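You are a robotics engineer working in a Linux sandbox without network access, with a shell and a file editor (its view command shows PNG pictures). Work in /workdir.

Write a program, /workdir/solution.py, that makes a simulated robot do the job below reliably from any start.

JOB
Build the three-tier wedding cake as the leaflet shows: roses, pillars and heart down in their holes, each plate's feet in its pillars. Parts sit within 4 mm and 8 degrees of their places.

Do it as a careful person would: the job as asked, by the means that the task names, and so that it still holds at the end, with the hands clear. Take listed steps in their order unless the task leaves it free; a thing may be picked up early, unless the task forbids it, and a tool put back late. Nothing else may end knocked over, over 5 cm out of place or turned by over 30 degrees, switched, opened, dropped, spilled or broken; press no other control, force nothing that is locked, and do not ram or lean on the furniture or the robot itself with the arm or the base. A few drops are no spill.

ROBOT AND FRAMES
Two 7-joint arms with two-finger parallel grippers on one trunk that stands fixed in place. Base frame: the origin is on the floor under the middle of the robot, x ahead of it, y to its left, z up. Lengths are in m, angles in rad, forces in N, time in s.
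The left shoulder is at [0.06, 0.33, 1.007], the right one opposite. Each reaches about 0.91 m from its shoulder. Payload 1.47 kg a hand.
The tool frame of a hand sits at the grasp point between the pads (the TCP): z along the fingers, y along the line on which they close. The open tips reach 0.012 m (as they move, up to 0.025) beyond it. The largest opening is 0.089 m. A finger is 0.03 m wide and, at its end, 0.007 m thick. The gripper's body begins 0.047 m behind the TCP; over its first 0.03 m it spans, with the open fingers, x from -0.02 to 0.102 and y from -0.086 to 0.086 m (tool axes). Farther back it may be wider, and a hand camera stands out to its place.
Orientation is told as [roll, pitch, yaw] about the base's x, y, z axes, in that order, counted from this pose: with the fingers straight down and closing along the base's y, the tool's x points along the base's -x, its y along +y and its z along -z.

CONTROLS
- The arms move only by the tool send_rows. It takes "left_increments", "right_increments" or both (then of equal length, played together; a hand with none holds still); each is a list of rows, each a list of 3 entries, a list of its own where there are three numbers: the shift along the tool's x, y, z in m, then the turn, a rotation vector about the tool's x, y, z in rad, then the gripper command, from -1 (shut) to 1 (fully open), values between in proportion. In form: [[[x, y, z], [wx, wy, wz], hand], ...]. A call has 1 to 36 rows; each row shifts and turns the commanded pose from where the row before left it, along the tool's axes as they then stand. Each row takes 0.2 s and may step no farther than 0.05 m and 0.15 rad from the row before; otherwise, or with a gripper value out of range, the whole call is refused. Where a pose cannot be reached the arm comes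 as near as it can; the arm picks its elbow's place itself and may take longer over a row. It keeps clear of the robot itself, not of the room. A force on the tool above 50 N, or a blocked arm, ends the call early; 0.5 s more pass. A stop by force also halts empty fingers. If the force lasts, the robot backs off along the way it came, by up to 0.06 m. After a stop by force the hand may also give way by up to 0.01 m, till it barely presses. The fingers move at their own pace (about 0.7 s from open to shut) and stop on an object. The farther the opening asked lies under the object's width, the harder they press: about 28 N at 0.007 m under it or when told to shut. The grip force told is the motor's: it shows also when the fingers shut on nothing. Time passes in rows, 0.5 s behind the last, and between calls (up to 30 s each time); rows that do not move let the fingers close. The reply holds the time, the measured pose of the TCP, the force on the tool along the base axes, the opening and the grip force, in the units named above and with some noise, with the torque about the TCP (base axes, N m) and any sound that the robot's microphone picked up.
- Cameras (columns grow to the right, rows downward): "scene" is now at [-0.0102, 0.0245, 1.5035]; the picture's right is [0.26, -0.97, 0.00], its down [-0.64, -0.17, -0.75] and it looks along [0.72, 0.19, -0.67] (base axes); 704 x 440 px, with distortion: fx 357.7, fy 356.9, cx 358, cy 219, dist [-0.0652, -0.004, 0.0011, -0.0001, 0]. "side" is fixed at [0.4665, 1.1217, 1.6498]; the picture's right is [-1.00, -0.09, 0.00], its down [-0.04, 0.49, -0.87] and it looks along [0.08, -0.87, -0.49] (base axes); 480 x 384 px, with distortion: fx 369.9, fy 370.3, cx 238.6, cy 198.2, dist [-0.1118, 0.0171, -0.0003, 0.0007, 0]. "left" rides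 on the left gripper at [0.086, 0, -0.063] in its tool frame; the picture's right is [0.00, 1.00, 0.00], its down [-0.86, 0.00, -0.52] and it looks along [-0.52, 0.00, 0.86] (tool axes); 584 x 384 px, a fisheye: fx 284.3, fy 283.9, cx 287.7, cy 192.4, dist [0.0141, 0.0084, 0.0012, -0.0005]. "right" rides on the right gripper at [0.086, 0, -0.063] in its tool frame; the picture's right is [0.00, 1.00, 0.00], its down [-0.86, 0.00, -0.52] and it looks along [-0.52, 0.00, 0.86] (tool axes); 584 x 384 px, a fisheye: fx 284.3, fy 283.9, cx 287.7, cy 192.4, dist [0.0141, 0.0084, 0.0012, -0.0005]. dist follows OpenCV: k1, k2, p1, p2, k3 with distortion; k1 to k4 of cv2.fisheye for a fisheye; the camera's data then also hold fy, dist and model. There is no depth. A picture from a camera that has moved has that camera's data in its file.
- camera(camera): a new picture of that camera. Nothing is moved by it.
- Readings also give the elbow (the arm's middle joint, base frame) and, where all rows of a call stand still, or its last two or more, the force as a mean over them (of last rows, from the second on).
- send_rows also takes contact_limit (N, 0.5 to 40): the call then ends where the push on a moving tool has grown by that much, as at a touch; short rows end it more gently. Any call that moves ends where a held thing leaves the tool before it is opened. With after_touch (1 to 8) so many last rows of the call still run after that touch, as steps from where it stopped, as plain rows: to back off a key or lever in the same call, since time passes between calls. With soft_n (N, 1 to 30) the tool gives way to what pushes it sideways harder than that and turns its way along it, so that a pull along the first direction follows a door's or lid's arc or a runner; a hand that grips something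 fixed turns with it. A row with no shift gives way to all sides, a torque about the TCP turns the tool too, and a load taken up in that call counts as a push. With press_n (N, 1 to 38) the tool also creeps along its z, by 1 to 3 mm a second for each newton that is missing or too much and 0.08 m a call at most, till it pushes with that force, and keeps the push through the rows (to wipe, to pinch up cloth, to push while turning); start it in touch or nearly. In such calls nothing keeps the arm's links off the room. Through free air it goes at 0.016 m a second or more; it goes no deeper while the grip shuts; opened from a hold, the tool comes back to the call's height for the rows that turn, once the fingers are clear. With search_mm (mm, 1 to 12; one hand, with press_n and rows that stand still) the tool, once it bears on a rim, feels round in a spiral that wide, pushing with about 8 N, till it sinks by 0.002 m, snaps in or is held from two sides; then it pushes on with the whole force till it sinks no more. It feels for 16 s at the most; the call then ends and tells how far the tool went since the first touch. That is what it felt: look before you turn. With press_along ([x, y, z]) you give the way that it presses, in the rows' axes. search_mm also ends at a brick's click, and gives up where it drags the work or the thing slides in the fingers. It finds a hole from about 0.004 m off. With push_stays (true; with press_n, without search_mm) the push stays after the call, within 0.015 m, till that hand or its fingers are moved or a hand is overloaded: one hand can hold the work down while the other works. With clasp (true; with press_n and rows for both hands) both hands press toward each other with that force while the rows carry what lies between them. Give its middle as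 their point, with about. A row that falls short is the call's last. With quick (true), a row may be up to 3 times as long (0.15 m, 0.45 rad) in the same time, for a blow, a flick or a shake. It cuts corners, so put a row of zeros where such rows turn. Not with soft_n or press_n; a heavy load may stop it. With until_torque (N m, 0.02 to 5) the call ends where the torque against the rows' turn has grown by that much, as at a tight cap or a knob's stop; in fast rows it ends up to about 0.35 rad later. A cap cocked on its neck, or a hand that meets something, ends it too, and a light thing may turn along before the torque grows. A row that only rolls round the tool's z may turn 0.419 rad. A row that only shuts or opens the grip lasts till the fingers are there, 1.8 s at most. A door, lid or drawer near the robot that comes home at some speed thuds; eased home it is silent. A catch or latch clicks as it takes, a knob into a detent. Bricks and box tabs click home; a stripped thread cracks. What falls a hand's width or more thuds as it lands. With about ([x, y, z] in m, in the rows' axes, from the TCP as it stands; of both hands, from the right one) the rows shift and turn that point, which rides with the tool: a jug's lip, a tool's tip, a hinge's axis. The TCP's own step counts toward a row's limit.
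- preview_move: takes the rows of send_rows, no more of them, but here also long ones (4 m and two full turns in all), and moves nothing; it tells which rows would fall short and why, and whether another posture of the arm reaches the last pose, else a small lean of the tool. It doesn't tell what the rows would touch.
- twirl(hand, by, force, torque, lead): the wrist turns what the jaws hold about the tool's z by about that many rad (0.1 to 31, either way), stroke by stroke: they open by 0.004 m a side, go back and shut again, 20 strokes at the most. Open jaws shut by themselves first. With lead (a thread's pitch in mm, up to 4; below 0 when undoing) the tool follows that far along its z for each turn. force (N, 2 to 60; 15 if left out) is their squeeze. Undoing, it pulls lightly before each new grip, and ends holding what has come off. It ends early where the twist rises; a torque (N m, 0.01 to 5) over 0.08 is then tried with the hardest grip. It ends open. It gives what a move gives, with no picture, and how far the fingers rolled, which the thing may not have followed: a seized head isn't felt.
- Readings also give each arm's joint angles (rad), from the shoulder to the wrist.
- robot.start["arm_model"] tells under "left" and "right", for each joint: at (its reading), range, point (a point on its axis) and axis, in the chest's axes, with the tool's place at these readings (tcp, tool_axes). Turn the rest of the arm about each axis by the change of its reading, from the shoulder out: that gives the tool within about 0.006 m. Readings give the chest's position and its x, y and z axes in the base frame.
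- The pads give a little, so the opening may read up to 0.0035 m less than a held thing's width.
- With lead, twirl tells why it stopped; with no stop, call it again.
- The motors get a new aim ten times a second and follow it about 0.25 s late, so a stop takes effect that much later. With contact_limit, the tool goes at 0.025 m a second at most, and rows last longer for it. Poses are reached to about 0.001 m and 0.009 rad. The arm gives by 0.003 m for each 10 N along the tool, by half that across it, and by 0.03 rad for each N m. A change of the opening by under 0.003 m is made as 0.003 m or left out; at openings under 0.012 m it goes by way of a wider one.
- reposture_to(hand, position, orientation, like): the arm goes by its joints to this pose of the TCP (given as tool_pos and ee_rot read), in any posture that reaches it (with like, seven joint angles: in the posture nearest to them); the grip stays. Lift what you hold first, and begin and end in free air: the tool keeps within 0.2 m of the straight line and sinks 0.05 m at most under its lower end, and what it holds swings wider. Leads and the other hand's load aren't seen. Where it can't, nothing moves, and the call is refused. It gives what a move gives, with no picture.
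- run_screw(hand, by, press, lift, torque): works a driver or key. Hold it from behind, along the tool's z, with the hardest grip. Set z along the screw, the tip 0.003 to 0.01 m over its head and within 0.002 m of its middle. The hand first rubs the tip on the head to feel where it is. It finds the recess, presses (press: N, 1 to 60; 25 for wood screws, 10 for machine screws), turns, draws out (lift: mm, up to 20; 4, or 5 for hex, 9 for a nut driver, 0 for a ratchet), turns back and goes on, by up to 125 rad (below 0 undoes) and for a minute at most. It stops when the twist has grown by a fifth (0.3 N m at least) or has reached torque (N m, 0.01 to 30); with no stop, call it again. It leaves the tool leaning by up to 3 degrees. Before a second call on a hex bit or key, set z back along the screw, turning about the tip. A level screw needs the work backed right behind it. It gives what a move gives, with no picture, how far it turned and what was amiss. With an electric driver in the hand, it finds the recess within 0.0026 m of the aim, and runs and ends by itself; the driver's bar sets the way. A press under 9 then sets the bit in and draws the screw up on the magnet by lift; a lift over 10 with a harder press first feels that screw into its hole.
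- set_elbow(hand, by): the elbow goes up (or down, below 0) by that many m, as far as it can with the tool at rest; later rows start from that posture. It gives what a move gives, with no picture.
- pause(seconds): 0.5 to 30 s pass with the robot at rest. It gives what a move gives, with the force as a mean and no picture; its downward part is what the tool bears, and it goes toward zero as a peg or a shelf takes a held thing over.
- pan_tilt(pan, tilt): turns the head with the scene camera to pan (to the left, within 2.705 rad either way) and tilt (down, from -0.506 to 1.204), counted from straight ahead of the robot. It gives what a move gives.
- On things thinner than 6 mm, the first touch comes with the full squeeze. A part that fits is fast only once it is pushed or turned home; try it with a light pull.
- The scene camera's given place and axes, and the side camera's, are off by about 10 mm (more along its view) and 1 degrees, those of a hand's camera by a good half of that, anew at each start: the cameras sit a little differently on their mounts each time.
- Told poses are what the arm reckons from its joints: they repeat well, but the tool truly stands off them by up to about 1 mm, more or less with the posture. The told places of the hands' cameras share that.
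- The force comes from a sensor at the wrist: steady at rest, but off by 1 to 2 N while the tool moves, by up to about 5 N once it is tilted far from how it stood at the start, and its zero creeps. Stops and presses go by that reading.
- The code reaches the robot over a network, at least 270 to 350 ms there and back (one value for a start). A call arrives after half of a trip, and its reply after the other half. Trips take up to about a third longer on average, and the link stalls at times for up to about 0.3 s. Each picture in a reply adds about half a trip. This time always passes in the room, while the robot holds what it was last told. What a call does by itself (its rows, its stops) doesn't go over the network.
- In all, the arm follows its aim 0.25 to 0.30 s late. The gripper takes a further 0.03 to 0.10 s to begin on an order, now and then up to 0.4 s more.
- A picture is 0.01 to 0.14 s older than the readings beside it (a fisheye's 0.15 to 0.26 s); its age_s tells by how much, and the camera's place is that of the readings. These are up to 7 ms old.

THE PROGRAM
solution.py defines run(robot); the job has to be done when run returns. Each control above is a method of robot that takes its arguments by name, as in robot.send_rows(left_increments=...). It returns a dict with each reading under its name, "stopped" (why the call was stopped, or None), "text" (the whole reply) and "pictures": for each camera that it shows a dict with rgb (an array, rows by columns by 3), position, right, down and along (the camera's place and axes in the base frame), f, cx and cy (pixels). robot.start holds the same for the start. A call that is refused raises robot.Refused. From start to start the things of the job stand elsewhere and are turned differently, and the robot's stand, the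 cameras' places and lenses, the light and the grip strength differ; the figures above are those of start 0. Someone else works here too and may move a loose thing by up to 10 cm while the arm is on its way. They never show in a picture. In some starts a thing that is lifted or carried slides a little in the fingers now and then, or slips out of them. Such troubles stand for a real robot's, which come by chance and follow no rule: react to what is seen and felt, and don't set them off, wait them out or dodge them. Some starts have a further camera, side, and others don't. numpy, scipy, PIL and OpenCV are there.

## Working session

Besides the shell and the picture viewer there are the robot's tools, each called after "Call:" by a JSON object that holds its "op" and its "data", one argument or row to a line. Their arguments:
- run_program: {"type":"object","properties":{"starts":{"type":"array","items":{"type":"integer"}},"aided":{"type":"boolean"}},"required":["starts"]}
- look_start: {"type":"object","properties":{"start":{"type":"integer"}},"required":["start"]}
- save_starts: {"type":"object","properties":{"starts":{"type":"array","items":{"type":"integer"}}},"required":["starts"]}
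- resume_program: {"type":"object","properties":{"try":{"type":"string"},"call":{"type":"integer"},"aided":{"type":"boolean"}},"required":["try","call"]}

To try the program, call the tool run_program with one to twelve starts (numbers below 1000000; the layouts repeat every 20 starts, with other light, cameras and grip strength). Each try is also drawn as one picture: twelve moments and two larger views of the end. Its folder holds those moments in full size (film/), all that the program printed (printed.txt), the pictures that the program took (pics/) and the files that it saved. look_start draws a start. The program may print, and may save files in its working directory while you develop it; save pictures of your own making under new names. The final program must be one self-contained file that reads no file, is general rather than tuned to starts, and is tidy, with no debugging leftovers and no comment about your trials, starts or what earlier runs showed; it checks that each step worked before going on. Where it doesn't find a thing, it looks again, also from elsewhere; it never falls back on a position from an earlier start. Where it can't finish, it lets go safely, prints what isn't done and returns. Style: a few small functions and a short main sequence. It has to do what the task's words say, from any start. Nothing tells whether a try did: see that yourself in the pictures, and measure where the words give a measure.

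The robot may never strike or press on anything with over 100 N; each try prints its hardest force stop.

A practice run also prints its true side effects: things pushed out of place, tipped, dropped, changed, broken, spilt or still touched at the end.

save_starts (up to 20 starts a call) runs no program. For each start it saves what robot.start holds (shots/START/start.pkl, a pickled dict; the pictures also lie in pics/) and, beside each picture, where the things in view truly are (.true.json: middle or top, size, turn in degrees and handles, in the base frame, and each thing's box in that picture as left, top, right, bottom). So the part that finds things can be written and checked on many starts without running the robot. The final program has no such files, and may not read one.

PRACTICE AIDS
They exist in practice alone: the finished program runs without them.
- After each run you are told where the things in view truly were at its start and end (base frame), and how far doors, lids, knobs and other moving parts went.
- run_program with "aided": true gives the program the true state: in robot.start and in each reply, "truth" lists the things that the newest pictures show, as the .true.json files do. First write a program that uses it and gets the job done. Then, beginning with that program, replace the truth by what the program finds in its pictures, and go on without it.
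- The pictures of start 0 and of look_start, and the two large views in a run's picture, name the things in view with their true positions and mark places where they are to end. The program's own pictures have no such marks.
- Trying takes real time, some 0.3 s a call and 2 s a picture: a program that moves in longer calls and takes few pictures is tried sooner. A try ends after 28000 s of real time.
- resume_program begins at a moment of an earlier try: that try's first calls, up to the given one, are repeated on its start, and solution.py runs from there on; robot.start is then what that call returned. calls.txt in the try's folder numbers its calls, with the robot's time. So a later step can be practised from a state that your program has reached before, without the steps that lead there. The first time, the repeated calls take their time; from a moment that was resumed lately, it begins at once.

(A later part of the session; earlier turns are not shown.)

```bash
    """How well the edge of a pillar's socket shows at each point."""
    cell, image = norm(points[1, 0] - points[0, 0]), np.maximum(view.colours(points).mean(axis=-1), -0.7)
    return ring_mean(image, 0.0072, 0.0095, cell) - ring_mean(image, 0.005, 0.0068, cell)


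def centre_peg(view, kind, near):
    """The exact place and yaw of a peg seen from above, or None if it doesn't stand there."""
    height, cell = mark_height(kind), 0.0002
    points = grid(near + height * UP, kind.radius + 0.016, cell)
    away = norm(points[..., :2] - near[:2], axis=-1)
    if kind.colour == "white":
        value, place = peak(socket_score(view, points) * (away < 0.012), points)
        log("socket", value, (place - height * UP - near) * 1e3)  # DEV
        return (place - height * UP, 0.0) if value > 0.12 else None
    image = likeness(view.colours(points), "gold" if kind.colour == "gold" else "petal")
    outlines = cv2.findContours((cv2.blur(image, (5, 5)) > 0.5).astype(np.uint8),
                                cv2.RETR_EXTERNAL, cv2.CHAIN_APPROX_SIMPLE)[0]
    mask = np.zeros(image.shape, np.uint8)
    cv2.drawContours(mask, sorted(outlines, key=cv2.contourArea)[-1:], -1, 1, cv2.FILLED)
    spots = points[mask > 0] - height * UP
    share = len(spots) * cell ** 2 / (np.pi * kind.radius ** 2)
    log("blob", kind.name, share, (spots.mean(axis=0) - near) * 1e3 if len(spots) else "")  # DEV
    if kind is HEART:
        return centre_heart(spots) if 0.12 < share < 0.45 else None
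    return (spots.mean(axis=0) - kind.radius * ROSE_BULGE, 0.0) if 0.55 < share < 1.25 else None


ROSE_BULGE = np.array([0.0, 0.1, 0.0])  # a bloom's outline is lopsided by this share of its radius


def centre_heart(spots):
    """The heart's place and the way it faces, from the points of its two lobes."""
    lobes = spots[norm(spots - spots.mean(axis=0), axis=1) > 0.012]
    middle = lobes.mean(axis=0)
    wide = np.linalg.svd(lobes - middle, full_matrices=False)[2][0]
    middle += wide * np.percentile((lobes - middle) @ wide, [2, 98]).mean()
    return middle, nearest_turn(bearing(wide) + np.pi / 2, np.pi)


def search_top_tier(views, height, others):
    """Finds the top tier: a single hole with nothing but icing around it."""
    for view in views:
        places, wide = dark_spots(view, table_grid(height, 0.001))
        for place in places[~wide]:
            points = grid(place, 0.036, 0.001)
            around = abs(norm(points - place, axis=-1) - 0.023) < 0.013
            if (likeness(view.colours(points), "white")[around] > 0.3).mean() > 0.97 and all(
                    norm((place - other.at)[:2]) > other.kind.cake + 0.02 for other in others):
                return place
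    return None


def garland_yaw(view, tier):
    """A tier's yaw from the eight swags of its garland: the one nearest to the yaw known so far."""
    origin = tier.axes.T @ (view.camera()[0] - tier.at)
    angles = bearing(origin) + radians(np.arange(-45, 45, 0.5))
    depths = np.arange(0.005, 0.034, 0.0003)
    around = np.array([level(angle) for angle in angles]) * (tier.kind.cake + 0.001)
    colours = view.colours(tier.at + (around[:, None] - depths[:, None] * UP) @ tier.axes.T)
    gold = np.clip(colours[..., 1] - colours[..., 2] - 0.1, 0, None) ** 2 + 1e-9
    sag = gold @ depths / gold.sum(axis=1)
    wave = np.mean(-(sag - np.polyval(np.polyfit(angles, sag, 0), angles)) * np.exp(8j * angles))
    log("garland", abs(wave), np.degrees(np.angle(wave) / 8))  # DEV
    return tier.yaw + (np.angle(wave) / 8 if abs(wave) > 0.0015 else 0.0)


EOF
cat > d_work.py <<'EOF'
# ---------------------------------------------------------------- survey

def overview(hand):
    """Three pictures of the hand's half of the table."""
    views = []
    for x, y, heading in ((0.60, 0.42, 0), (0.58, 0.29, 0), (0.57, 0.15, -10)):
        hand.reposture(np.array([x, y * hand.side, USUAL_WORK_HEIGHT + 0.15]),
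                       aim(radians(heading) * hand.side, radians(57)))
        views.append(hand.look())
    return views


def calibrate(hand, views):
    """Learns how the hand's camera is mounted from the bottom tier's holes and the fingertips."""
    scene = hand.scene
    points = table_grid(USUAL_WORK_HEIGHT, 0.001)
    found = (search_tier(view, BOTTOM, points) for view in views[::-1])
    tier = scene.tiers.get(BOTTOM) or next(filter(None, found), None)
    if tier is None:
        raise Trouble("the bottom tier was not found")
    scene.tiers[BOTTOM], scene.mat = tier, tier.at[2] - BOTTOM.height
    heading = hand.heading_to(tier.at)
    poses = [facing(tier.at, aim(heading, radians(tilt), radians(roll) * hand.side), distance, up, aside * hand.side)
             for tilt, roll, distance, up, aside in ((55, 0, 0.27, 8, 28), (60, 35, 0.23, 8, 0), (60, -35, 0.23, 8, 0),
                                                     (75, 0, 0.26, 0, 0), (55, 0, 0.27, 8, -28))]
    poses.append(facing(tier.at - 0.035 * tier.axes[:, 0], aim(tier.yaw, radians(60)), 0.19, up=-8))
    hand.reposture(*poses[0])
    for pose in poses:
        hand.move(pose)
        views = views + [hand.look()]
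    hand.white = np.median(views[-1].colours(grid(tier.at + 0.03 * tier.axes[:, 0], 0.03, 0.002)), axis=(0, 1))
    seen = [(view, search_tier(view, BOTTOM, grid(tier.at, 0.14, 0.001), tier.yaw)) for view in views]
    sightings = [s for view, rough in seen if rough for s in sight_holes(view, rough)]
    if len(sightings) < 25:
        raise Trouble(f"the {hand.name} camera could not be calibrated")
    tier = fit_mount(hand, tier, sightings)
    sightings = [s for view in views for s in sight_holes(view, tier, 0.003)]
    fingertips = sight_fingertips(views[-1])
    log("tips px", fingertips[0] - views[-1].pixels(fingertips[1]), tier.at)  # DEV
    return fit_mount(hand, tier, sightings, (views[-1], *fingertips))


def survey(hands, scene):
    """Calibrates both cameras and finds every part."""
    for hand in hands:
        hand.set_gap(0.0)
        hand.reposture(np.array([0.6, 0.42 * hand.side, USUAL_WORK_HEIGHT + 0.15]), aim(0.0, radians(57)))
    views = []
    for hand in hands:
        own = overview(hand)
        bottom = calibrate(hand, own)
        if views:
            hand.offset = scene.tiers[BOTTOM].at - bottom.at
            hand.goal = hand.goal[0] + hand.offset, hand.goal[1]
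        else:
            scene.tiers[BOTTOM], scene.mat = bottom, bottom.at[2] - BOTTOM.height
        log(hand.name, "bottom", bottom.at, np.degrees(bottom.yaw), "offset", hand.offset * 1e3)  # DEV
        views += own
        hand.move(hand.raised(0.04), (hand.rest_pose()[0] + 0.02 * UP, hand.rest_pose()[1]))
    find_parts(views, scene)


def find_parts(views, scene):
    bottom, riser_top = scene.tiers[BOTTOM], scene.mat + RISER_HEIGHT
    points = table_grid(riser_top + MIDDLE.height, 0.001)
    middle = next(filter(None, (search_tier(view, MIDDLE, points, bottom.yaw) for view in views)), None)
    top = search_top_tier(views, riser_top + TOP.height, [bottom, middle]) if middle else None
    if top is None:
        raise Trouble("the upper tiers were not found")
    scene.tiers[MIDDLE] = Tier(MIDDLE, np.r_[middle.at[:2], riser_top + MIDDLE.height], middle.yaw)
    scene.tiers[TOP] = Tier(TOP, top, bottom.yaw)
    scene.stands += [(*tier.at[:2], 0.035, riser_top) for tier in (middle, scene.tiers[TOP])]
    log("tiers", middle.at, middle.yaw, top)  # DEV
    seat = scene.mat + HOLDER_HEIGHT
    for kind in (RED, PINK, YELLOW, HEART, LONG, SHORT):
        taken = [(t.at, t.kind.cake) for t in scene.tiers.values()] + [(p.at, p.kind.radius) for p in scene.pegs]
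        scene.pegs += search_pegs(views, kind, seat, kind.count, taken)
    scene.stands += [(*peg.at[:2], 0.038, seat) for peg in scene.pegs]


# ---------------------------------------------------------------- pegs

PEG_AHEAD = 0.011  # a peg is held this far ahead of the TCP, at the fingers' lowest corner
Grip = namedtuple("Grip", "hand pick put")


def peg_pose(kind, seat, axes):
    return seat + kind.grip * UP - PEG_AHEAD * level(bearing(axes[:, 2])), axes


def peg_gap(kind):
    return 2 * kind.radius + 0.011


def best_axes(hand, peg, seat, tilt, headings):
    """Cost and tool axes of the roomiest reachable way to hold a peg at a seat, or None."""
    options = []
    for heading in headings:
        axes = aim(heading, tilt)
        gaps = hand.gaps(peg_pose(peg.kind, seat, axes), peg_gap(peg.kind), peg)
        if gaps.min() > 0.001:
            options.append((np.clip(0.008 - gaps, 0, None).max(initial=0, where=gaps > 0.0032) * 100
                            + abs(heading - hand.heading_to(seat)), axes))
    options.sort(key=lambda option: option[0])
    return next((o for o in options[:4] if hand.arm.posture(*peg_pose(peg.kind, seat, o[1])) is not None), None)


def plan_grip(hands, peg, hole, yaw):
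    """Chooses the hand and the tool's axes for taking a peg and for putting it in."""
    def headings(hand, seat, facing_yaw):
        return [facing_yaw] if peg.kind is HEART else hand.heading_to(seat) + radians(np.arange(-42, 43, 6))

    for hand in sorted(hands, key=lambda h: norm(peg.at - h.arm.shoulder)):
        for tilt in radians((75, 68, 82) if peg.kind is HEART else (57, 52, 62, 47)):
            pick = best_axes(hand, peg, peg.at, tilt, headings(hand, peg.at, peg.yaw))
            put = pick and best_axes(hand, peg, hole, tilt, headings(hand, hole, yaw))
            if put:
                log("plan", hand.name, np.degrees([tilt, bearing(pick[1][:, 2]), bearing(put[1][:, 2])]), pick[0], put[0])  # DEV
                return Grip(hand, pick[1], put[1])
    raise Trouble(f"no hand can bring the {peg.kind.name} to its hole")


def above(hand, kind, seat, axes):
    """The pose with the camera straight over a peg and the fingers clear of it."""
    camera = axes @ (CAMERA_AT + [-0.86 * hand.mount[1] - 0.52 * hand.mount[2], hand.mount[0], 0])
    return seat + (kind.height + 0.038) * UP - camera * [1, 1, 0], axes


def take_peg(hand, peg, axes):
    """Looks at the peg from above, grips it and draws it out. Returns its seat in the tool frame."""
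    kind = peg.kind
    hand.opening = peg_gap(kind)
    hand.travel(above(hand, kind, peg.at, axes), step=0.045)
    found = centre_peg(hand.look(), kind, peg.at)
    if found is None:
        raise Trouble(f"the {kind.name} is not where it was")
    peg.at, peg.yaw = found
    axes = axes if kind is not HEART else turned((peg.yaw - bearing(axes[:, 2])) * UP) @ axes
    place, _ = peg_pose(kind, peg.at, axes)
    hand.move((np.r_[place[:2], hand.goal[0][2] - 0.005], axes), (place, axes), step=0.012)
    hand.set_gap(0.0)
    seat = hand.axes.T @ (peg.at - hand.place) * [1, 0, 1]
    if abs(hand.gap - 2 * kind.radius) > 0.006:
        raise Trouble(f"the {kind.name} was not gripped")
    hand.look()  # DEV
    hand.load = peg
    hand.load_points = seat + box_points((-0.008, 0.008), (-0.008, 0.008), (-kind.pin, 0.0)) @ axes
    hand.move(hand.raised(kind.pin + 0.012), step=0.01)
    return seat


def refresh_tier(hand, tier):
    """Corrects the tier's place by the holes that show, and with it the pegs that stand on it."""
    sightings = sight_holes(hand.look(), tier)
    if sightings:
        fitted = fit_tier(tier, sightings, np.array([0.005, 0.005, 0.0005, 1e-4, 1e-4, 0.01]))
        log("refresh", len(sightings), (fitted.at - tier.at) * 1e3, np.degrees(fitted.yaw), misfit(fitted, sightings).round(1))  # DEV
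        return fitted
    log("refresh: no holes")  # DEV
    return tier


def probe_offsets(heading):
    """Places to try around a hole, nearest first."""
    yield np.zeros(3)
    for radius, angles in ((0.002, (0, 180, 60, 240, 120, 300)), (0.004, (0, 180, 30, 210, 330, 150, 60, 240, 300, 120, 90, 270))):
        for angle in angles:
            yield radius * level(heading + radians(angle))


def insert_peg(hand, kind, seated):
    """Lowers the held peg until it is home, feeling around where it meets the rim."""
    place, axes = seated
    for offset in probe_offsets(bearing(axes[:, 2])):
        over = place + offset + (kind.pin + 0.004) * UP, axes
        hand.move((np.r_[hand.goal[0][:2], max(over[0][2], hand.goal[0][2] - 0.001)], axes),
                  (np.r_[over[0][:2], max(over[0][2], hand.goal[0][2] - 0.001)], axes), over, step=0.02)
        hand.follow(between(over, (place + offset - 0.001 * UP, axes), 0.002, 1), contact_limit=2.5)
        short = hand.place[2] - place[2]
        log("probe", kind.name, offset * 1e3, "short", short * 1e3)  # DEV
        if abs(hand.gap - 2 * kind.radius) > 0.006:
            raise Trouble(f"the {kind.name} slipped out of the fingers")
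        if short < kind.pin / 2:
            return
    raise Trouble(f"the {kind.name} did not go into its hole")


def place_peg(hands, peg, tier, number):
    """Moves a peg into the tier's hole of this number and checks that it stands there."""
    kind, hole = peg.kind, tier.holes()[0][number]
    log("=== peg", kind.name, peg.at, "->", hole)  # DEV
    hand, pick, axes = plan_grip(hands, peg, hole, tier.yaw)
    for other in hands:
        if other is not hand:
            other.rest()
    seat = take_peg(hand, peg, pick)
    start = hole - axes @ seat - 0.075 * level(bearing(axes[:, 2]))
    rise = next(h for h in np.arange(kind.pin + 0.012, 0.3, 0.005)
                if min(hand.gaps((place + h * UP, axes), hand.gap).min() for place in
                       np.linspace(start, hole - axes @ seat, 6)) > 0.01)
    hand.travel((start + rise * UP, axes), step=0.025)
    hole = refresh_tier(hand, tier).holes()[0][number]
    insert_peg(hand, kind, (hole - axes @ seat, axes))
    hand.set_gap(peg_gap(kind))
    hand.load, hand.load_points = None, np.zeros((0, 3))
    peg.at = hole
    clear = above(hand, kind, hole, axes)
    hand.move((np.r_[hand.goal[0][:2], clear[0][2]], axes), clear, step=0.012)
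    found = centre_peg(hand.look(), kind, hole)
    if found is None or norm(found[0] - hole) > 0.005:
        raise Trouble(f"the {kind.name} does not stand in its hole")
    peg.placed = True


def fill_holes(hands, scene, tier, kinds):
    """Puts pegs into the holes given as {number: kind}, the holes farthest from the hand first."""
    def spare(kind):
        return min((p for p in scene.pegs if p.kind is kind and not p.placed),
                   key=lambda p: norm(p.at - tier.at), default=None)

    holes, first = tier.holes()[0], spare(next(iter(kinds.values())))
    shoulder = min((hand.arm.shoulder for hand in hands), key=lambda s: norm(s - first.at))
    for number in sorted(kinds, key=lambda n: -norm(holes[n] - shoulder)):
        peg = spare(kinds[number])
        if peg is None:
            raise Trouble(f"a {kinds[number].name} is missing")
        place_peg(hands, peg, tier, number)


EOF
cat > e_tier.py <<'EOF'
# ---------------------------------------------------------------- tiers

BITE = 0.026  # the length of the fingers' inner edge that lies over the plate
SLANT = radians(42)  # between that edge and the plate's radius where it crosses the rim


def rim_pose(hand, rim, axes, gap, under=0.0):
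    """The pose with the lower finger's inner edge `under` a point of the plate's rim."""
    return rim - axes @ [-FINGER_HALF_WIDTH, hand.side * (under - gap / 2), tip_length(gap) - BITE], axes


def rim_approach(hand, tier, heading):
    """Poses and openings that bring the fingers over and under the plate's rim.

    The hand has to come in steeply to clear the table. It raises the rim on the lower finger,
    levels with the plate and swings in until the fingers cover the rim's whole width.
    """
    roll, inward = -hand.side * np.pi / 2, level(heading - hand.side * SLANT)
    rim = tier.at - tier.kind.height * UP - tier.kind.plate * inward
    span, lift = 1.4 * tier.kind.plate, 0.025
    tipped = turned(np.cross(UP, inward) * np.arcsin(lift / span))
    lifted = rim + span * (inward - tipped @ inward)
    outside = heading + hand.side * radians(13)
    steep = aim(outside, radians(57), roll)
    return [(rim_pose(hand, rim - 0.04 * steep[:, 2], steep, 0.025, 0.002), 0.025),
            (rim_pose(hand, rim, steep, 0.025, 0.002), 0.025),
            (rim_pose(hand, lifted, tipped @ aim(outside, radians(84), roll), 0.025), 0.025),
            (rim_pose(hand, lifted, tipped @ aim(outside, radians(84), roll), 0.013), 0.013),
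            (rim_pose(hand, lifted, tipped @ aim(heading, radians(85), roll), 0.013), 0.013)]


def plan_rim_grip(hand, tier):
    """The roomiest reachable heading for taking a tier by its rim."""
    options = []
    for heading in -hand.side * radians((30, 36, 24, 42, 48)):
        steps = rim_approach(hand, tier, heading)
        if all(hand.arm.posture(*pose) is not None for pose, _ in steps):
            options.append((min(hand.gaps(pose, gap, tier)[1:].min() for pose, gap in steps), heading))
            log("rim plan", options[-1], [round(hand.gaps(pose, gap, tier)[0], 4) for pose, gap in steps])  # DEV
    if not options:
        raise Trouble(f"the {tier.kind.name} is out of reach")
    return max(options, key=lambda option: min(option[0], 0.008))[1]


def watch(hand, target, distance=0.22):
    """Two pictures of a place from different sides, the nearer side first."""
    heading = hand.heading_to(target)
    poses = [facing(target, aim(heading + radians(side), radians(tilt)), distance, up=5)
             for side, tilt in ((-17, 66), (17, 66))]
    views = []
    for pose in sorted(poses, key=lambda pose: norm(pose[0] - hand.place)):
        hand.opening = 0.0
        hand.travel(pose)
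        views.append(hand.look())
    return views


def measure_tier(views, tier, unsure=0.01):
    """A tier's whole pose from two views of it."""
    tipping = 0.1 if tier.kind.pillars else 1e-4
    for within in (0.014, 0.004):
        sightings = [s for view in views for s in sight_holes(view, tier, within)]
        if len({id(view) for view, _, _ in sightings}) < len(views):
            raise Trouble(f"the {tier.kind.name} is not where it should be")
        tier = fit_tier(tier, sightings, np.array([unsure] * 3 + [tipping, tipping, tipping]))
    if not tier.kind.pillars:
        tier.axes = turned((np.mean([garland_yaw(view, tier) for view in views]) - tier.yaw) * UP) @ tier.axes
    log("measured", tier.kind.name, tier.at, np.degrees(turn_of(tier.axes)), len(sightings), abs(misfit(tier, sightings)).max())  # DEV
    return tier


def measure_sockets(views, below, height):
    """The middle of the four pillars' tops."""
    shifts, scores = grid(np.zeros(3), 0.016, 0.0003), []
    heights = height + np.arange(-0.003, 0.0031, 0.001)
    for rise in heights:
        scores.append(sum(socket_score(view, hole + rise * UP + shifts)
                          for view in views for hole in below.pillar_holes()) * (norm(shifts, axis=-1) < 0.006))
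    value, place = peak(np.array(scores), shifts + heights[:, None, None, None] * UP)
    log("sockets", value / 8, (place - height * UP) * 1e3)  # DEV
    return below.at + place


def take_tier(hand, tier):
    """Grips the tier by its plate's rim and lifts it level."""
    heading = plan_rim_grip(hand, tier)
    steps = rim_approach(hand, tier, heading)
    hand.opening = steps[0][1]
    hand.travel((steps[0][0][0] + 0.08 * UP, steps[0][0][1]))
    hand.move(steps[0][0], step=0.02)
    for pose, gap in steps[1:]:
        hand.opening = gap
        hand.move(pose, step=0.004, turn=0.04)
        hand.look()  # DEV
    hand.set_gap(0.0)
    axes = aim(heading, np.pi / 2, -hand.side * np.pi / 2)
    rim = tier.at - tier.kind.height * UP - tier.kind.plate * level(heading - hand.side * SLANT)
    place, _ = rim_pose(hand, rim, axes, PLATE_THICKNESS)
    hand.load = tier
    radius, height = tier.kind.plate, tier.kind.height
    outline = box_points((-radius, radius), (-radius, radius), (-height - FOOT_LENGTH, -height))
    hand.load_points = (tier.at - place + outline[norm(outline[:, :2], axis=1) < radius + 0.005]) @ axes
    hand.move((place + 0.05 * UP, axes), step=0.004, turn=0.04)
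    hand.look()  # DEV
    if not 0.002 < hand.gap < 0.0055:
        raise Trouble(f"the {tier.kind.name} is not held firmly")
    return axes.T @ (tier.at - place), axes.T @ tier.axes


def place_tier(hands, scene, tier, below, pillar):
    """Stands a tier on the pillars of the one below, watched by the other hand."""
    log("=== tier", tier.kind.name)  # DEV
    hand, helper = sorted(hands, key=lambda h: norm(tier.at - h.arm.shoulder))
    helper.rest()
    seen = measure_tier(watch(hand, tier.at), tier)
    tier.at, tier.axes = seen.at, turned(seen.yaw * UP)
    held_at, held_axes = take_tier(hand, tier)
    top = below.at + (pillar.height + tier.kind.height) * UP
    goal = measure_sockets(watch(helper, top + 0.01 * UP), below, pillar.height) + tier.kind.height * UP
    wanted = turned(below.yaw * UP)

    def pose_for(place):
        axes = wanted @ held_axes.T
        return place - axes @ held_at, axes

    hand.travel(pose_for(goal + 0.022 * UP), step=0.015, turn=0.05)
    for rise in (0.012, 0.009):
        guess = Tier(tier.kind, hand.goal[0] + hand.goal[1] @ held_at, 0.0)
        guess.axes = hand.goal[1] @ held_axes
        seen = measure_tier(watch(helper, top + 0.01 * UP), guess)
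        held_at, held_axes = hand.goal[1].T @ (seen.at - hand.goal[0]), hand.goal[1].T @ seen.axes
        hand.move(pose_for(goal + rise * UP), step=0.004, turn=0.02)
    hand.follow(between(hand.goal, pose_for(goal - 0.003 * UP), 0.001, 1), contact_limit=5)
    log("tier down", (hand.place - pose_for(goal)[0]) * 1e3)  # DEV
    hand.look()  # DEV
    hand.set_gap(0.014)
    hand.load, hand.load_points = None, np.zeros((0, 3))
    outward = (hand.place - goal) * [1, 1, 0]
    hand.move((hand.goal[0] + 0.05 * outward / norm(outward), hand.goal[1]), step=0.008)
    seen = measure_tier(watch(helper, top + 0.01 * UP), Tier(tier.kind, goal, below.yaw))
    log("tier error", (seen.at - goal) * 1e3)  # DEV
    tier.at, tier.axes = np.r_[seen.at[:2], top[2]], turned(seen.yaw * UP)
    if norm(seen.at - goal) > 0.003:
        raise Trouble(f"the {tier.kind.name} does not sit in its pillars")


# ---------------------------------------------------------------- the job

def build(hands, scene):
    survey(hands, scene)
    bottom, middle, top = (scene.tiers[kind] for kind in (BOTTOM, MIDDLE, TOP))
    fill_holes(hands, scene, bottom, {0: RED, 1: PINK, 2: PINK, 3: PINK, 4: PINK})
    fill_holes(hands, scene, bottom, dict.fromkeys(range(5, 9), LONG))
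    place_tier(hands, scene, middle, bottom, LONG)
    fill_holes(hands, scene, middle, dict.fromkeys(range(4), YELLOW))
    fill_holes(hands, scene, middle, dict.fromkeys(range(4, 8), SHORT))
    place_tier(hands, scene, top, middle, SHORT)
    fill_holes(hands, scene, top, {0: HEART})


def run(robot):
    scene = Scene()
    hands = [Hand(robot, name, scene) for name in ("left", "right")]
    try:
        build(hands, scene)
        print("The cake is built.")
    except (Trouble, robot.Refused) as trouble:
        print("The cake is not finished:", trouble)
        log("TROUBLE", trouble)  # DEV
        for hand in hands: hand.look()  # DEV
        robot.camera(camera="scene")  # DEV
        return  # DEV
    for hand in hands:
        hand.rest()
EOF
cat > z_dev.py <<'EOF'


import pickle  # DEV
np.set_printoptions(precision=4, suppress=True, linewidth=220)  # DEV
KEPT = [0]  # DEV
def log(*a):  # DEV
    with open("log.txt", "a") as f: print(*[round(float(x), 4) if isinstance(x, (float, np.floating)) else x for x in a], file=f)  # DEV
def keep(hand, view):  # DEV
    KEPT[0] += 1; log("   picture", KEPT[0], hand.name)  # DEV
    pickle.dump(dict(picture=view.picture, name=hand.name, pose=hand.pose, gap=hand.gap, mount=hand.mount, offset=hand.offset, white=hand.white), open("v%03d.pkl" % KEPT[0], "wb"))  # DEV
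EOF
cat > /workdir/mk.sh <<'EOF'
#!/bin/bash
# mk.sh [final|extra.py]
cd /workdir/src
if [ "$1" = final ]; then cat [a-y]_*.py | grep -v '# DEV$' > ../solution.py; else cat [a-z]_*.py $1 > ../solution.py; fi
cd ..; python -c "import solution"; wc -l solution.py
EOF
chmod +x /workdir/mk.sh; /workdir/mk.sh
```

```text
1003 solution.py
```

```bash
cd /workdir; cat mk.sh; wc -l src/*; cat src/a_model.py src/b_hand.py
```

```text
#!/bin/bash
# mk.sh [final|extra.py]
cd /workdir/src
if [ "$1" = final ]; then cat [a-y]_*.py | grep -v '# DEV$' > ../solution.py; else cat [a-z]_*.py $1 > ../solution.py; fi
cd ..; python -c "import solution"; wc -l solution.py
  129 src/a_model.py
  193 src/b_hand.py
  268 src/c_sight.py
  229 src/d_work.py
  174 src/e_tier.py
   10 src/z_dev.py
 1003 total
"""Builds the three-tier wedding cake of the leaflet with two arms and their hand cameras."""
from collections import namedtuple
from itertools import permutations, product

import cv2
import numpy as np
from numpy import radians
from numpy.linalg import norm
from scipy.optimize import least_squares
from scipy.spatial.transform import Rotation

# ---------------------------------------------------------------- the kit

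# A peg is anything that stands in a hole. Its heights count from the surface it stands on.
PegKind = namedtuple("PegKind", "name count radius height pin grip colour")
RED = PegKind("red rose", 1, 0.021, 0.028, 0.020, 0.031, "red")
PINK = PegKind("pink rose", 4, 0.016, 0.021, 0.020, 0.029, "pink")
YELLOW = PegKind("yellow rose", 4, 0.0135, 0.017, 0.020, 0.029, "gold")
LONG = PegKind("long pillar", 4, 0.013, 0.066, 0.022, 0.056, "white")
SHORT = PegKind("short pillar", 4, 0.012, 0.046, 0.022, 0.036, "white")
HEART = PegKind("heart", 1, 0.025, 0.054, 0.020, 0.046, "gold")

# Radii of the plate, the cake, and the rings of rose holes and pillar holes.
TierKind = namedtuple("TierKind", "name plate cake height roses pillars centre_hole")
BOTTOM = TierKind("bottom tier", 0.120, 0.100, 0.083, 0.079, 0.052, True)
MIDDLE = TierKind("middle tier", 0.086, 0.068, 0.060, 0.052, 0.036, False)
TOP = TierKind("top tier", 0.066, 0.048, 0.056, None, None, True)

HOLDER_HEIGHT = 0.023
RISER_HEIGHT = 0.025
PLATE_THICKNESS = 0.004
FOOT_LENGTH = 0.006
USUAL_WORK_HEIGHT = 0.82  # only starts the search; the true height is measured

UP = np.array([0.0, 0.0, 1.0])
FINGERS_DOWN = np.diag([-1.0, 1.0, -1.0])


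class Trouble(Exception):
    """A step did not work."""


def turned(vector):
    return Rotation.from_rotvec(vector).as_matrix()


def turn_of(matrix):
    return Rotation.from_matrix(matrix).as_rotvec()


def level(angle):
    """The level unit vector at this angle from the base's x."""
    return np.array([np.cos(angle), np.sin(angle), 0.0])


def bearing(vector):
    return np.arctan2(vector[1], vector[0])


def nearest_turn(angle, period, near=0.0):
    return near + (angle - near + period / 2) % period - period / 2


def aim(heading, tilt, roll=0.0):
    """Tool axes with the fingers `tilt` from straight down; without roll the camera is on top."""
    ahead = level(heading)
    z = np.sin(tilt) * ahead - np.cos(tilt) * UP
    y = np.cross(ahead, UP)
    return np.column_stack([np.cross(y, z), y, z]) @ turned([0, 0, roll])


class Peg:
    def __init__(self, kind, at):
        self.kind, self.at, self.yaw, self.placed = kind, np.array(at, float), 0.0, False


class Tier:
    """`at` is the middle of the cake's top, `axes` its orientation."""

    def __init__(self, kind, at, yaw):
        self.kind, self.at, self.axes = kind, np.array(at, float), turned(yaw * UP)

    @property
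    def yaw(self):
        return bearing(self.axes[:, 0])

    def ring(self, radius, phase):
        if radius is None:
            return []
        return [self.at + self.axes @ level(phase + i * np.pi / 2) * radius for i in range(4)]

    def rose_holes(self):
        return [self.at] * self.kind.centre_hole + self.ring(self.kind.roses, 0.0)

    def pillar_holes(self):
        return self.ring(self.kind.pillars, np.pi / 4)

    def holes(self):
        """The places of all holes, and which of them are the wide ones."""
        narrow, wide = self.rose_holes(), self.pillar_holes()
        return np.array(narrow + wide), np.arange(len(narrow + wide)) >= len(narrow)


class Scene:
    """What is known about the table: tiers, pegs and their stands."""

    def __init__(self):
        self.tiers, self.pegs, self.stands, self.mat = {}, [], [], None

    def columns(self, without=None):
        """Everything as upright cylinders: rows of x, y, radius, top."""
        rows = [(0.0, 0.0, 9.0, self.mat)] + self.stands
        for tier in self.tiers.values():
            if tier is not without:
                x, y, z = tier.at
                rows.append((x, y, tier.kind.cake, z))
                rows.append((x, y, tier.kind.plate, z - tier.kind.height + 0.008))
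        rows += [(*peg.at[:2], peg.kind.radius, peg.at[2] + peg.kind.height)
                 for peg in self.pegs if peg is not without]
        return np.array(rows)

    def gaps(self, points, without=None):
        """How far these points stay from each thing."""
        columns = self.columns(without)
        aside = np.hypot(points[:, :1] - columns[:, 0], points[:, 1:2] - columns[:, 1]) - columns[:, 2]
        above = points[:, 2:] - columns[:, 3]
        return np.maximum(aside, above).min(axis=0)


# ---------------------------------------------------------------- the hands

CAMERA_AT = np.array([0.086, 0.0, -0.063])
FINGER_HALF_WIDTH = 0.015


def tip_length(gap):
    """How far the fingertips reach beyond the TCP."""
    return np.interp(gap, [0.0, 0.03, 0.06, 0.089], [0.024, 0.0245, 0.0205, 0.012])


def box_points(*spans):
    axes = [np.linspace(a, b, int(abs(b - a) / 0.014) + 2) for a, b in spans]
    return np.stack(np.meshgrid(*axes), axis=-1).reshape(-1, 3)


def gripper_points(gap):
    """Points that fill the gripper, its camera and the wrist, in the tool frame."""
    tip, pad, width = tip_length(gap), gap / 2, (-FINGER_HALF_WIDTH, FINGER_HALF_WIDTH)
    half = np.vstack([
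        box_points(width, (pad, pad + 0.007), (tip - 0.013, tip)),
        box_points(width, (pad, pad + 0.015), (tip - 0.032, tip - 0.013)),
        box_points(width, (pad, pad + 0.030), (tip - 0.055, tip - 0.034)),
        box_points(width, (0.0, 0.056 + 0.34 * gap), (-0.056, -0.042)),
        box_points((-0.020, 0.020), (0.0, 0.052), (-0.077, -0.047)),
        box_points((-0.038, 0.038), (0.0, 0.045), (-0.230, -0.080)),
        box_points((-0.062, -0.038), (0.0, 0.018), (-0.120, -0.082)),
        box_points((0.040, 0.105), (0.0, 0.020), (-0.085, -0.050))])
    return np.vstack([half, half * [1, -1, 1]])


class Arm:
    """The kinematics of one arm."""

    def __init__(self, start, name):
        model = start["arm_model"][name]
        chest, origin = np.array(start["chest axes"]).T, np.array(start["chest position"])
        self.side = 1 if name == "left" else -1
        self.zero, self.limits = np.array(model["at"]), np.array(model["range"])
        self.points = np.array(model["point"]) @ chest.T + origin
        self.axes = np.array(model["axis"]) @ chest.T
        self.axes /= norm(self.axes, axis=1, keepdims=True)
        self.tcp, self.tool = chest @ model["tcp"] + origin, chest @ np.array(model["tool_axes"]).T
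        self.shoulder = self.points[0]

    def forward(self, joints):
        """The tool's place and axes, and the Jacobian."""
        rotation, shift, points, axes = np.eye(3), np.zeros(3), [], []
        steps = turned(self.axes * (joints - self.zero)[:, None])
        for point, axis, step in zip(self.points, self.axes, steps):
            points.append(rotation @ point + shift)
            axes.append(rotation @ axis)
            shift, rotation = shift + rotation @ (point - step @ point), rotation @ step
        tcp, axes = rotation @ self.tcp + shift, np.array(axes)
        return tcp, rotation @ self.tool, np.vstack([np.cross(axes, tcp - points).T, 0.3 * axes.T])

    def posture(self, place, axes):
        """Joint angles for a pose with the elbow up, or None where it is out of easy reach."""
        liked = np.array([-self.side * bearing(place - self.shoulder), 0.6, 0, 2.0, 0, -0.3, 0])
        joints = liked.copy()
        for step in range(70):
            tcp, tool, jacobian = self.forward(joints)
            error = np.r_[place - tcp, 0.3 * turn_of(axes @ tool.T)]
            inverse = jacobian.T @ np.linalg.inv(jacobian @ jacobian.T + 1e-4 * np.eye(6))
            change = inverse @ error
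            if step < 40:
                change += 0.2 * (np.eye(7) - inverse @ jacobian) @ (liked - joints)
            elif norm(error) < 1e-4:
                return joints if joints[3] > 0.75 else None
            change *= 0.3 / max(0.3, abs(change).max())
            joints = np.clip(joints + change, self.limits[:, 0] + 0.05, self.limits[:, 1] - 0.05)
        return None


def between(first, second, step, turn):
    """Poses along the straight way from one pose to another, the last one included."""
    shift, twist = second[0] - first[0], turn_of(first[1].T @ second[1])
    count = int(max(norm(shift) / step, norm(twist) / turn)) + 1
    return [(first[0] + shift * part, first[1] @ turned(twist * part))
            for part in np.arange(1, count + 1) / count]


class Hand:
    """One arm with its gripper and camera. A pose is a pair of place and axes."""

    def __init__(self, robot, name, scene):
        self.robot, self.name, self.scene = robot, name, scene
        self.arm = Arm(robot.start, name)
        self.side = self.arm.side
        self.mount = np.zeros(6)  # the camera's shift and turn from where it is told to be
        self.offset = np.zeros(3)  # brings this arm's readings into the scene's frame
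        self.white = np.zeros(3)  # the colour of icing in this camera
        self.load, self.load_points = None, np.zeros((0, 3))
        self.read(robot.start)
        self.goal, self.opening = self.pose, self.gap

    def read(self, reply):
        self.axes = Rotation.from_euler("xyz", reply[self.name + "_ee_rot"]).as_matrix() @ FINGERS_DOWN
        self.place = self.offset + reply[self.name + "_tool_pos"]
        self.pose = self.place, self.axes
        self.gap = reply[self.name + "_finger_gap"]
        self.force = np.array(reply[self.name + "_force"])
        self.joints = np.array(reply[self.name + "_joint angles"])
        self.reply = reply  # DEV

    def follow(self, poses, **options):
        """Plays one row for each pose. Returns why the arm stopped early, if it did."""
        grip = float(np.clip(self.opening / 0.0445 - 1, -1, 1))
        for first in range(0, len(poses), 36):
            rows = []
            for place, axes in poses[first:first + 36]:
                was_at, was = self.goal
                rows.append([(was.T @ (place - was_at)).tolist(), turn_of(was.T @ axes).tolist(), grip])
                self.goal = place, axes
            reply = self.robot.send_rows(**{self.name + "_increments": rows}, **options)
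            self.read(reply)
            log(self.name, "rows", len(rows), "at", self.place, "err", (self.place - self.goal[0]) * 1e3, "q", self.joints.round(2), "F", self.force, "gap", self.gap, "t", reply["clock"], reply["stopped"] or "")  # DEV
            if reply["stopped"]:
                self.goal = self.pose
                return reply["stopped"]
        return None

    def move(self, *poses, step=0.035, turn=0.12):
        """Goes straight from pose to pose and checks that it arrived."""
        way = [row for pair in zip((self.goal,) + poses, poses) for row in between(*pair, step, turn)]
        stopped = self.follow(way)
        if stopped or norm(self.place - poses[-1][0]) > 0.008:
            self.goal = self.pose
            raise Trouble(f"the {self.name} arm did not arrive ({stopped or 'out of reach'})")

    def raised(self, height):
        return self.goal[0] + height * UP, self.goal[1]

    def set_gap(self, opening):
        self.opening = opening
        self.follow([self.goal])

    def reposture(self, place, axes):
        """Goes to a pose by the joints, into the elbow-up posture. Needs plenty of room."""
        joints = self.arm.posture(place, axes)
        angles = Rotation.from_matrix(axes @ FINGERS_DOWN).as_euler("xyz")
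        self.read(self.robot.reposture_to(hand=self.name, position=(place - self.offset).tolist(),
                                          orientation=angles.tolist(), like=joints.tolist()))
        self.goal = (place, axes) if norm(self.place - place) < 0.003 else self.pose
        log(self.name, "reposture", self.place, "q", self.joints.round(2))  # DEV

    def gaps(self, pose, opening, without=None):
        points = np.vstack([gripper_points(opening), self.load_points])
        return self.scene.gaps(pose[0] + points @ pose[1].T, without or self.load)

    def route(self, target):
        """The shortest of a few ways to a pose that keeps clear of everything."""
        opening = max(self.opening, self.gap)
        wanted = np.minimum(0.012, np.minimum(*(self.gaps(p, opening) for p in (self.goal, target))) - 0.002)
        top = max(self.goal[0][2], target[0][2])
        ways = [[target]]
        for back, rise in product((0.0, 0.06), (0.0, 0.025, 0.05, 0.09, 0.14, 0.22)):
            ways.append([(np.r_[place[:2] - back * level(bearing(axes[:, 2]))[:2], top + rise], axes)
                         for place, axes in (self.goal, target)] + [target])

        def shortfall(way):
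            poses = [p for pair in zip([self.goal] + way, way) for p in between(*pair, 0.015, 0.1)]
            return max(0.0, max((wanted - self.gaps(pose, opening)).max() for pose in poses))

        ways.sort(key=lambda way: norm(np.diff([p for p, _ in [self.goal] + way], axis=0), axis=1).sum())
        return next((way for way in ways if shortfall(way) == 0), None) or min(ways, key=shortfall)

    def travel(self, target, **pace):
        self.move(*self.route(target), **pace)

    def rest_pose(self):
        return np.array([0.66, 0.47 * self.side, self.scene.mat + 0.2]), aim(radians(10) * self.side, radians(60))

    def rest(self):
        if norm(self.place - self.rest_pose()[0]) > 0.02:
            self.travel(self.rest_pose(), step=0.045)

    def heading_to(self, place):
        return bearing(place - self.arm.shoulder)

    def look(self):
        view = View(self.robot.camera(camera=self.name)["pictures"][self.name], self)
        keep(self, view)  # DEV
        return view


def facing(target, axes, distance, up=10, aside=0):
    """The pose that shows a target so many degrees above and beside the camera's axis."""
    pitch = radians(up) - np.arctan2(0.52, 0.86)
    ray = np.array([np.sin(pitch), np.tan(radians(aside)), np.cos(pitch)])
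    return target - axes @ (CAMERA_AT + distance * ray / norm(ray)), axes
```

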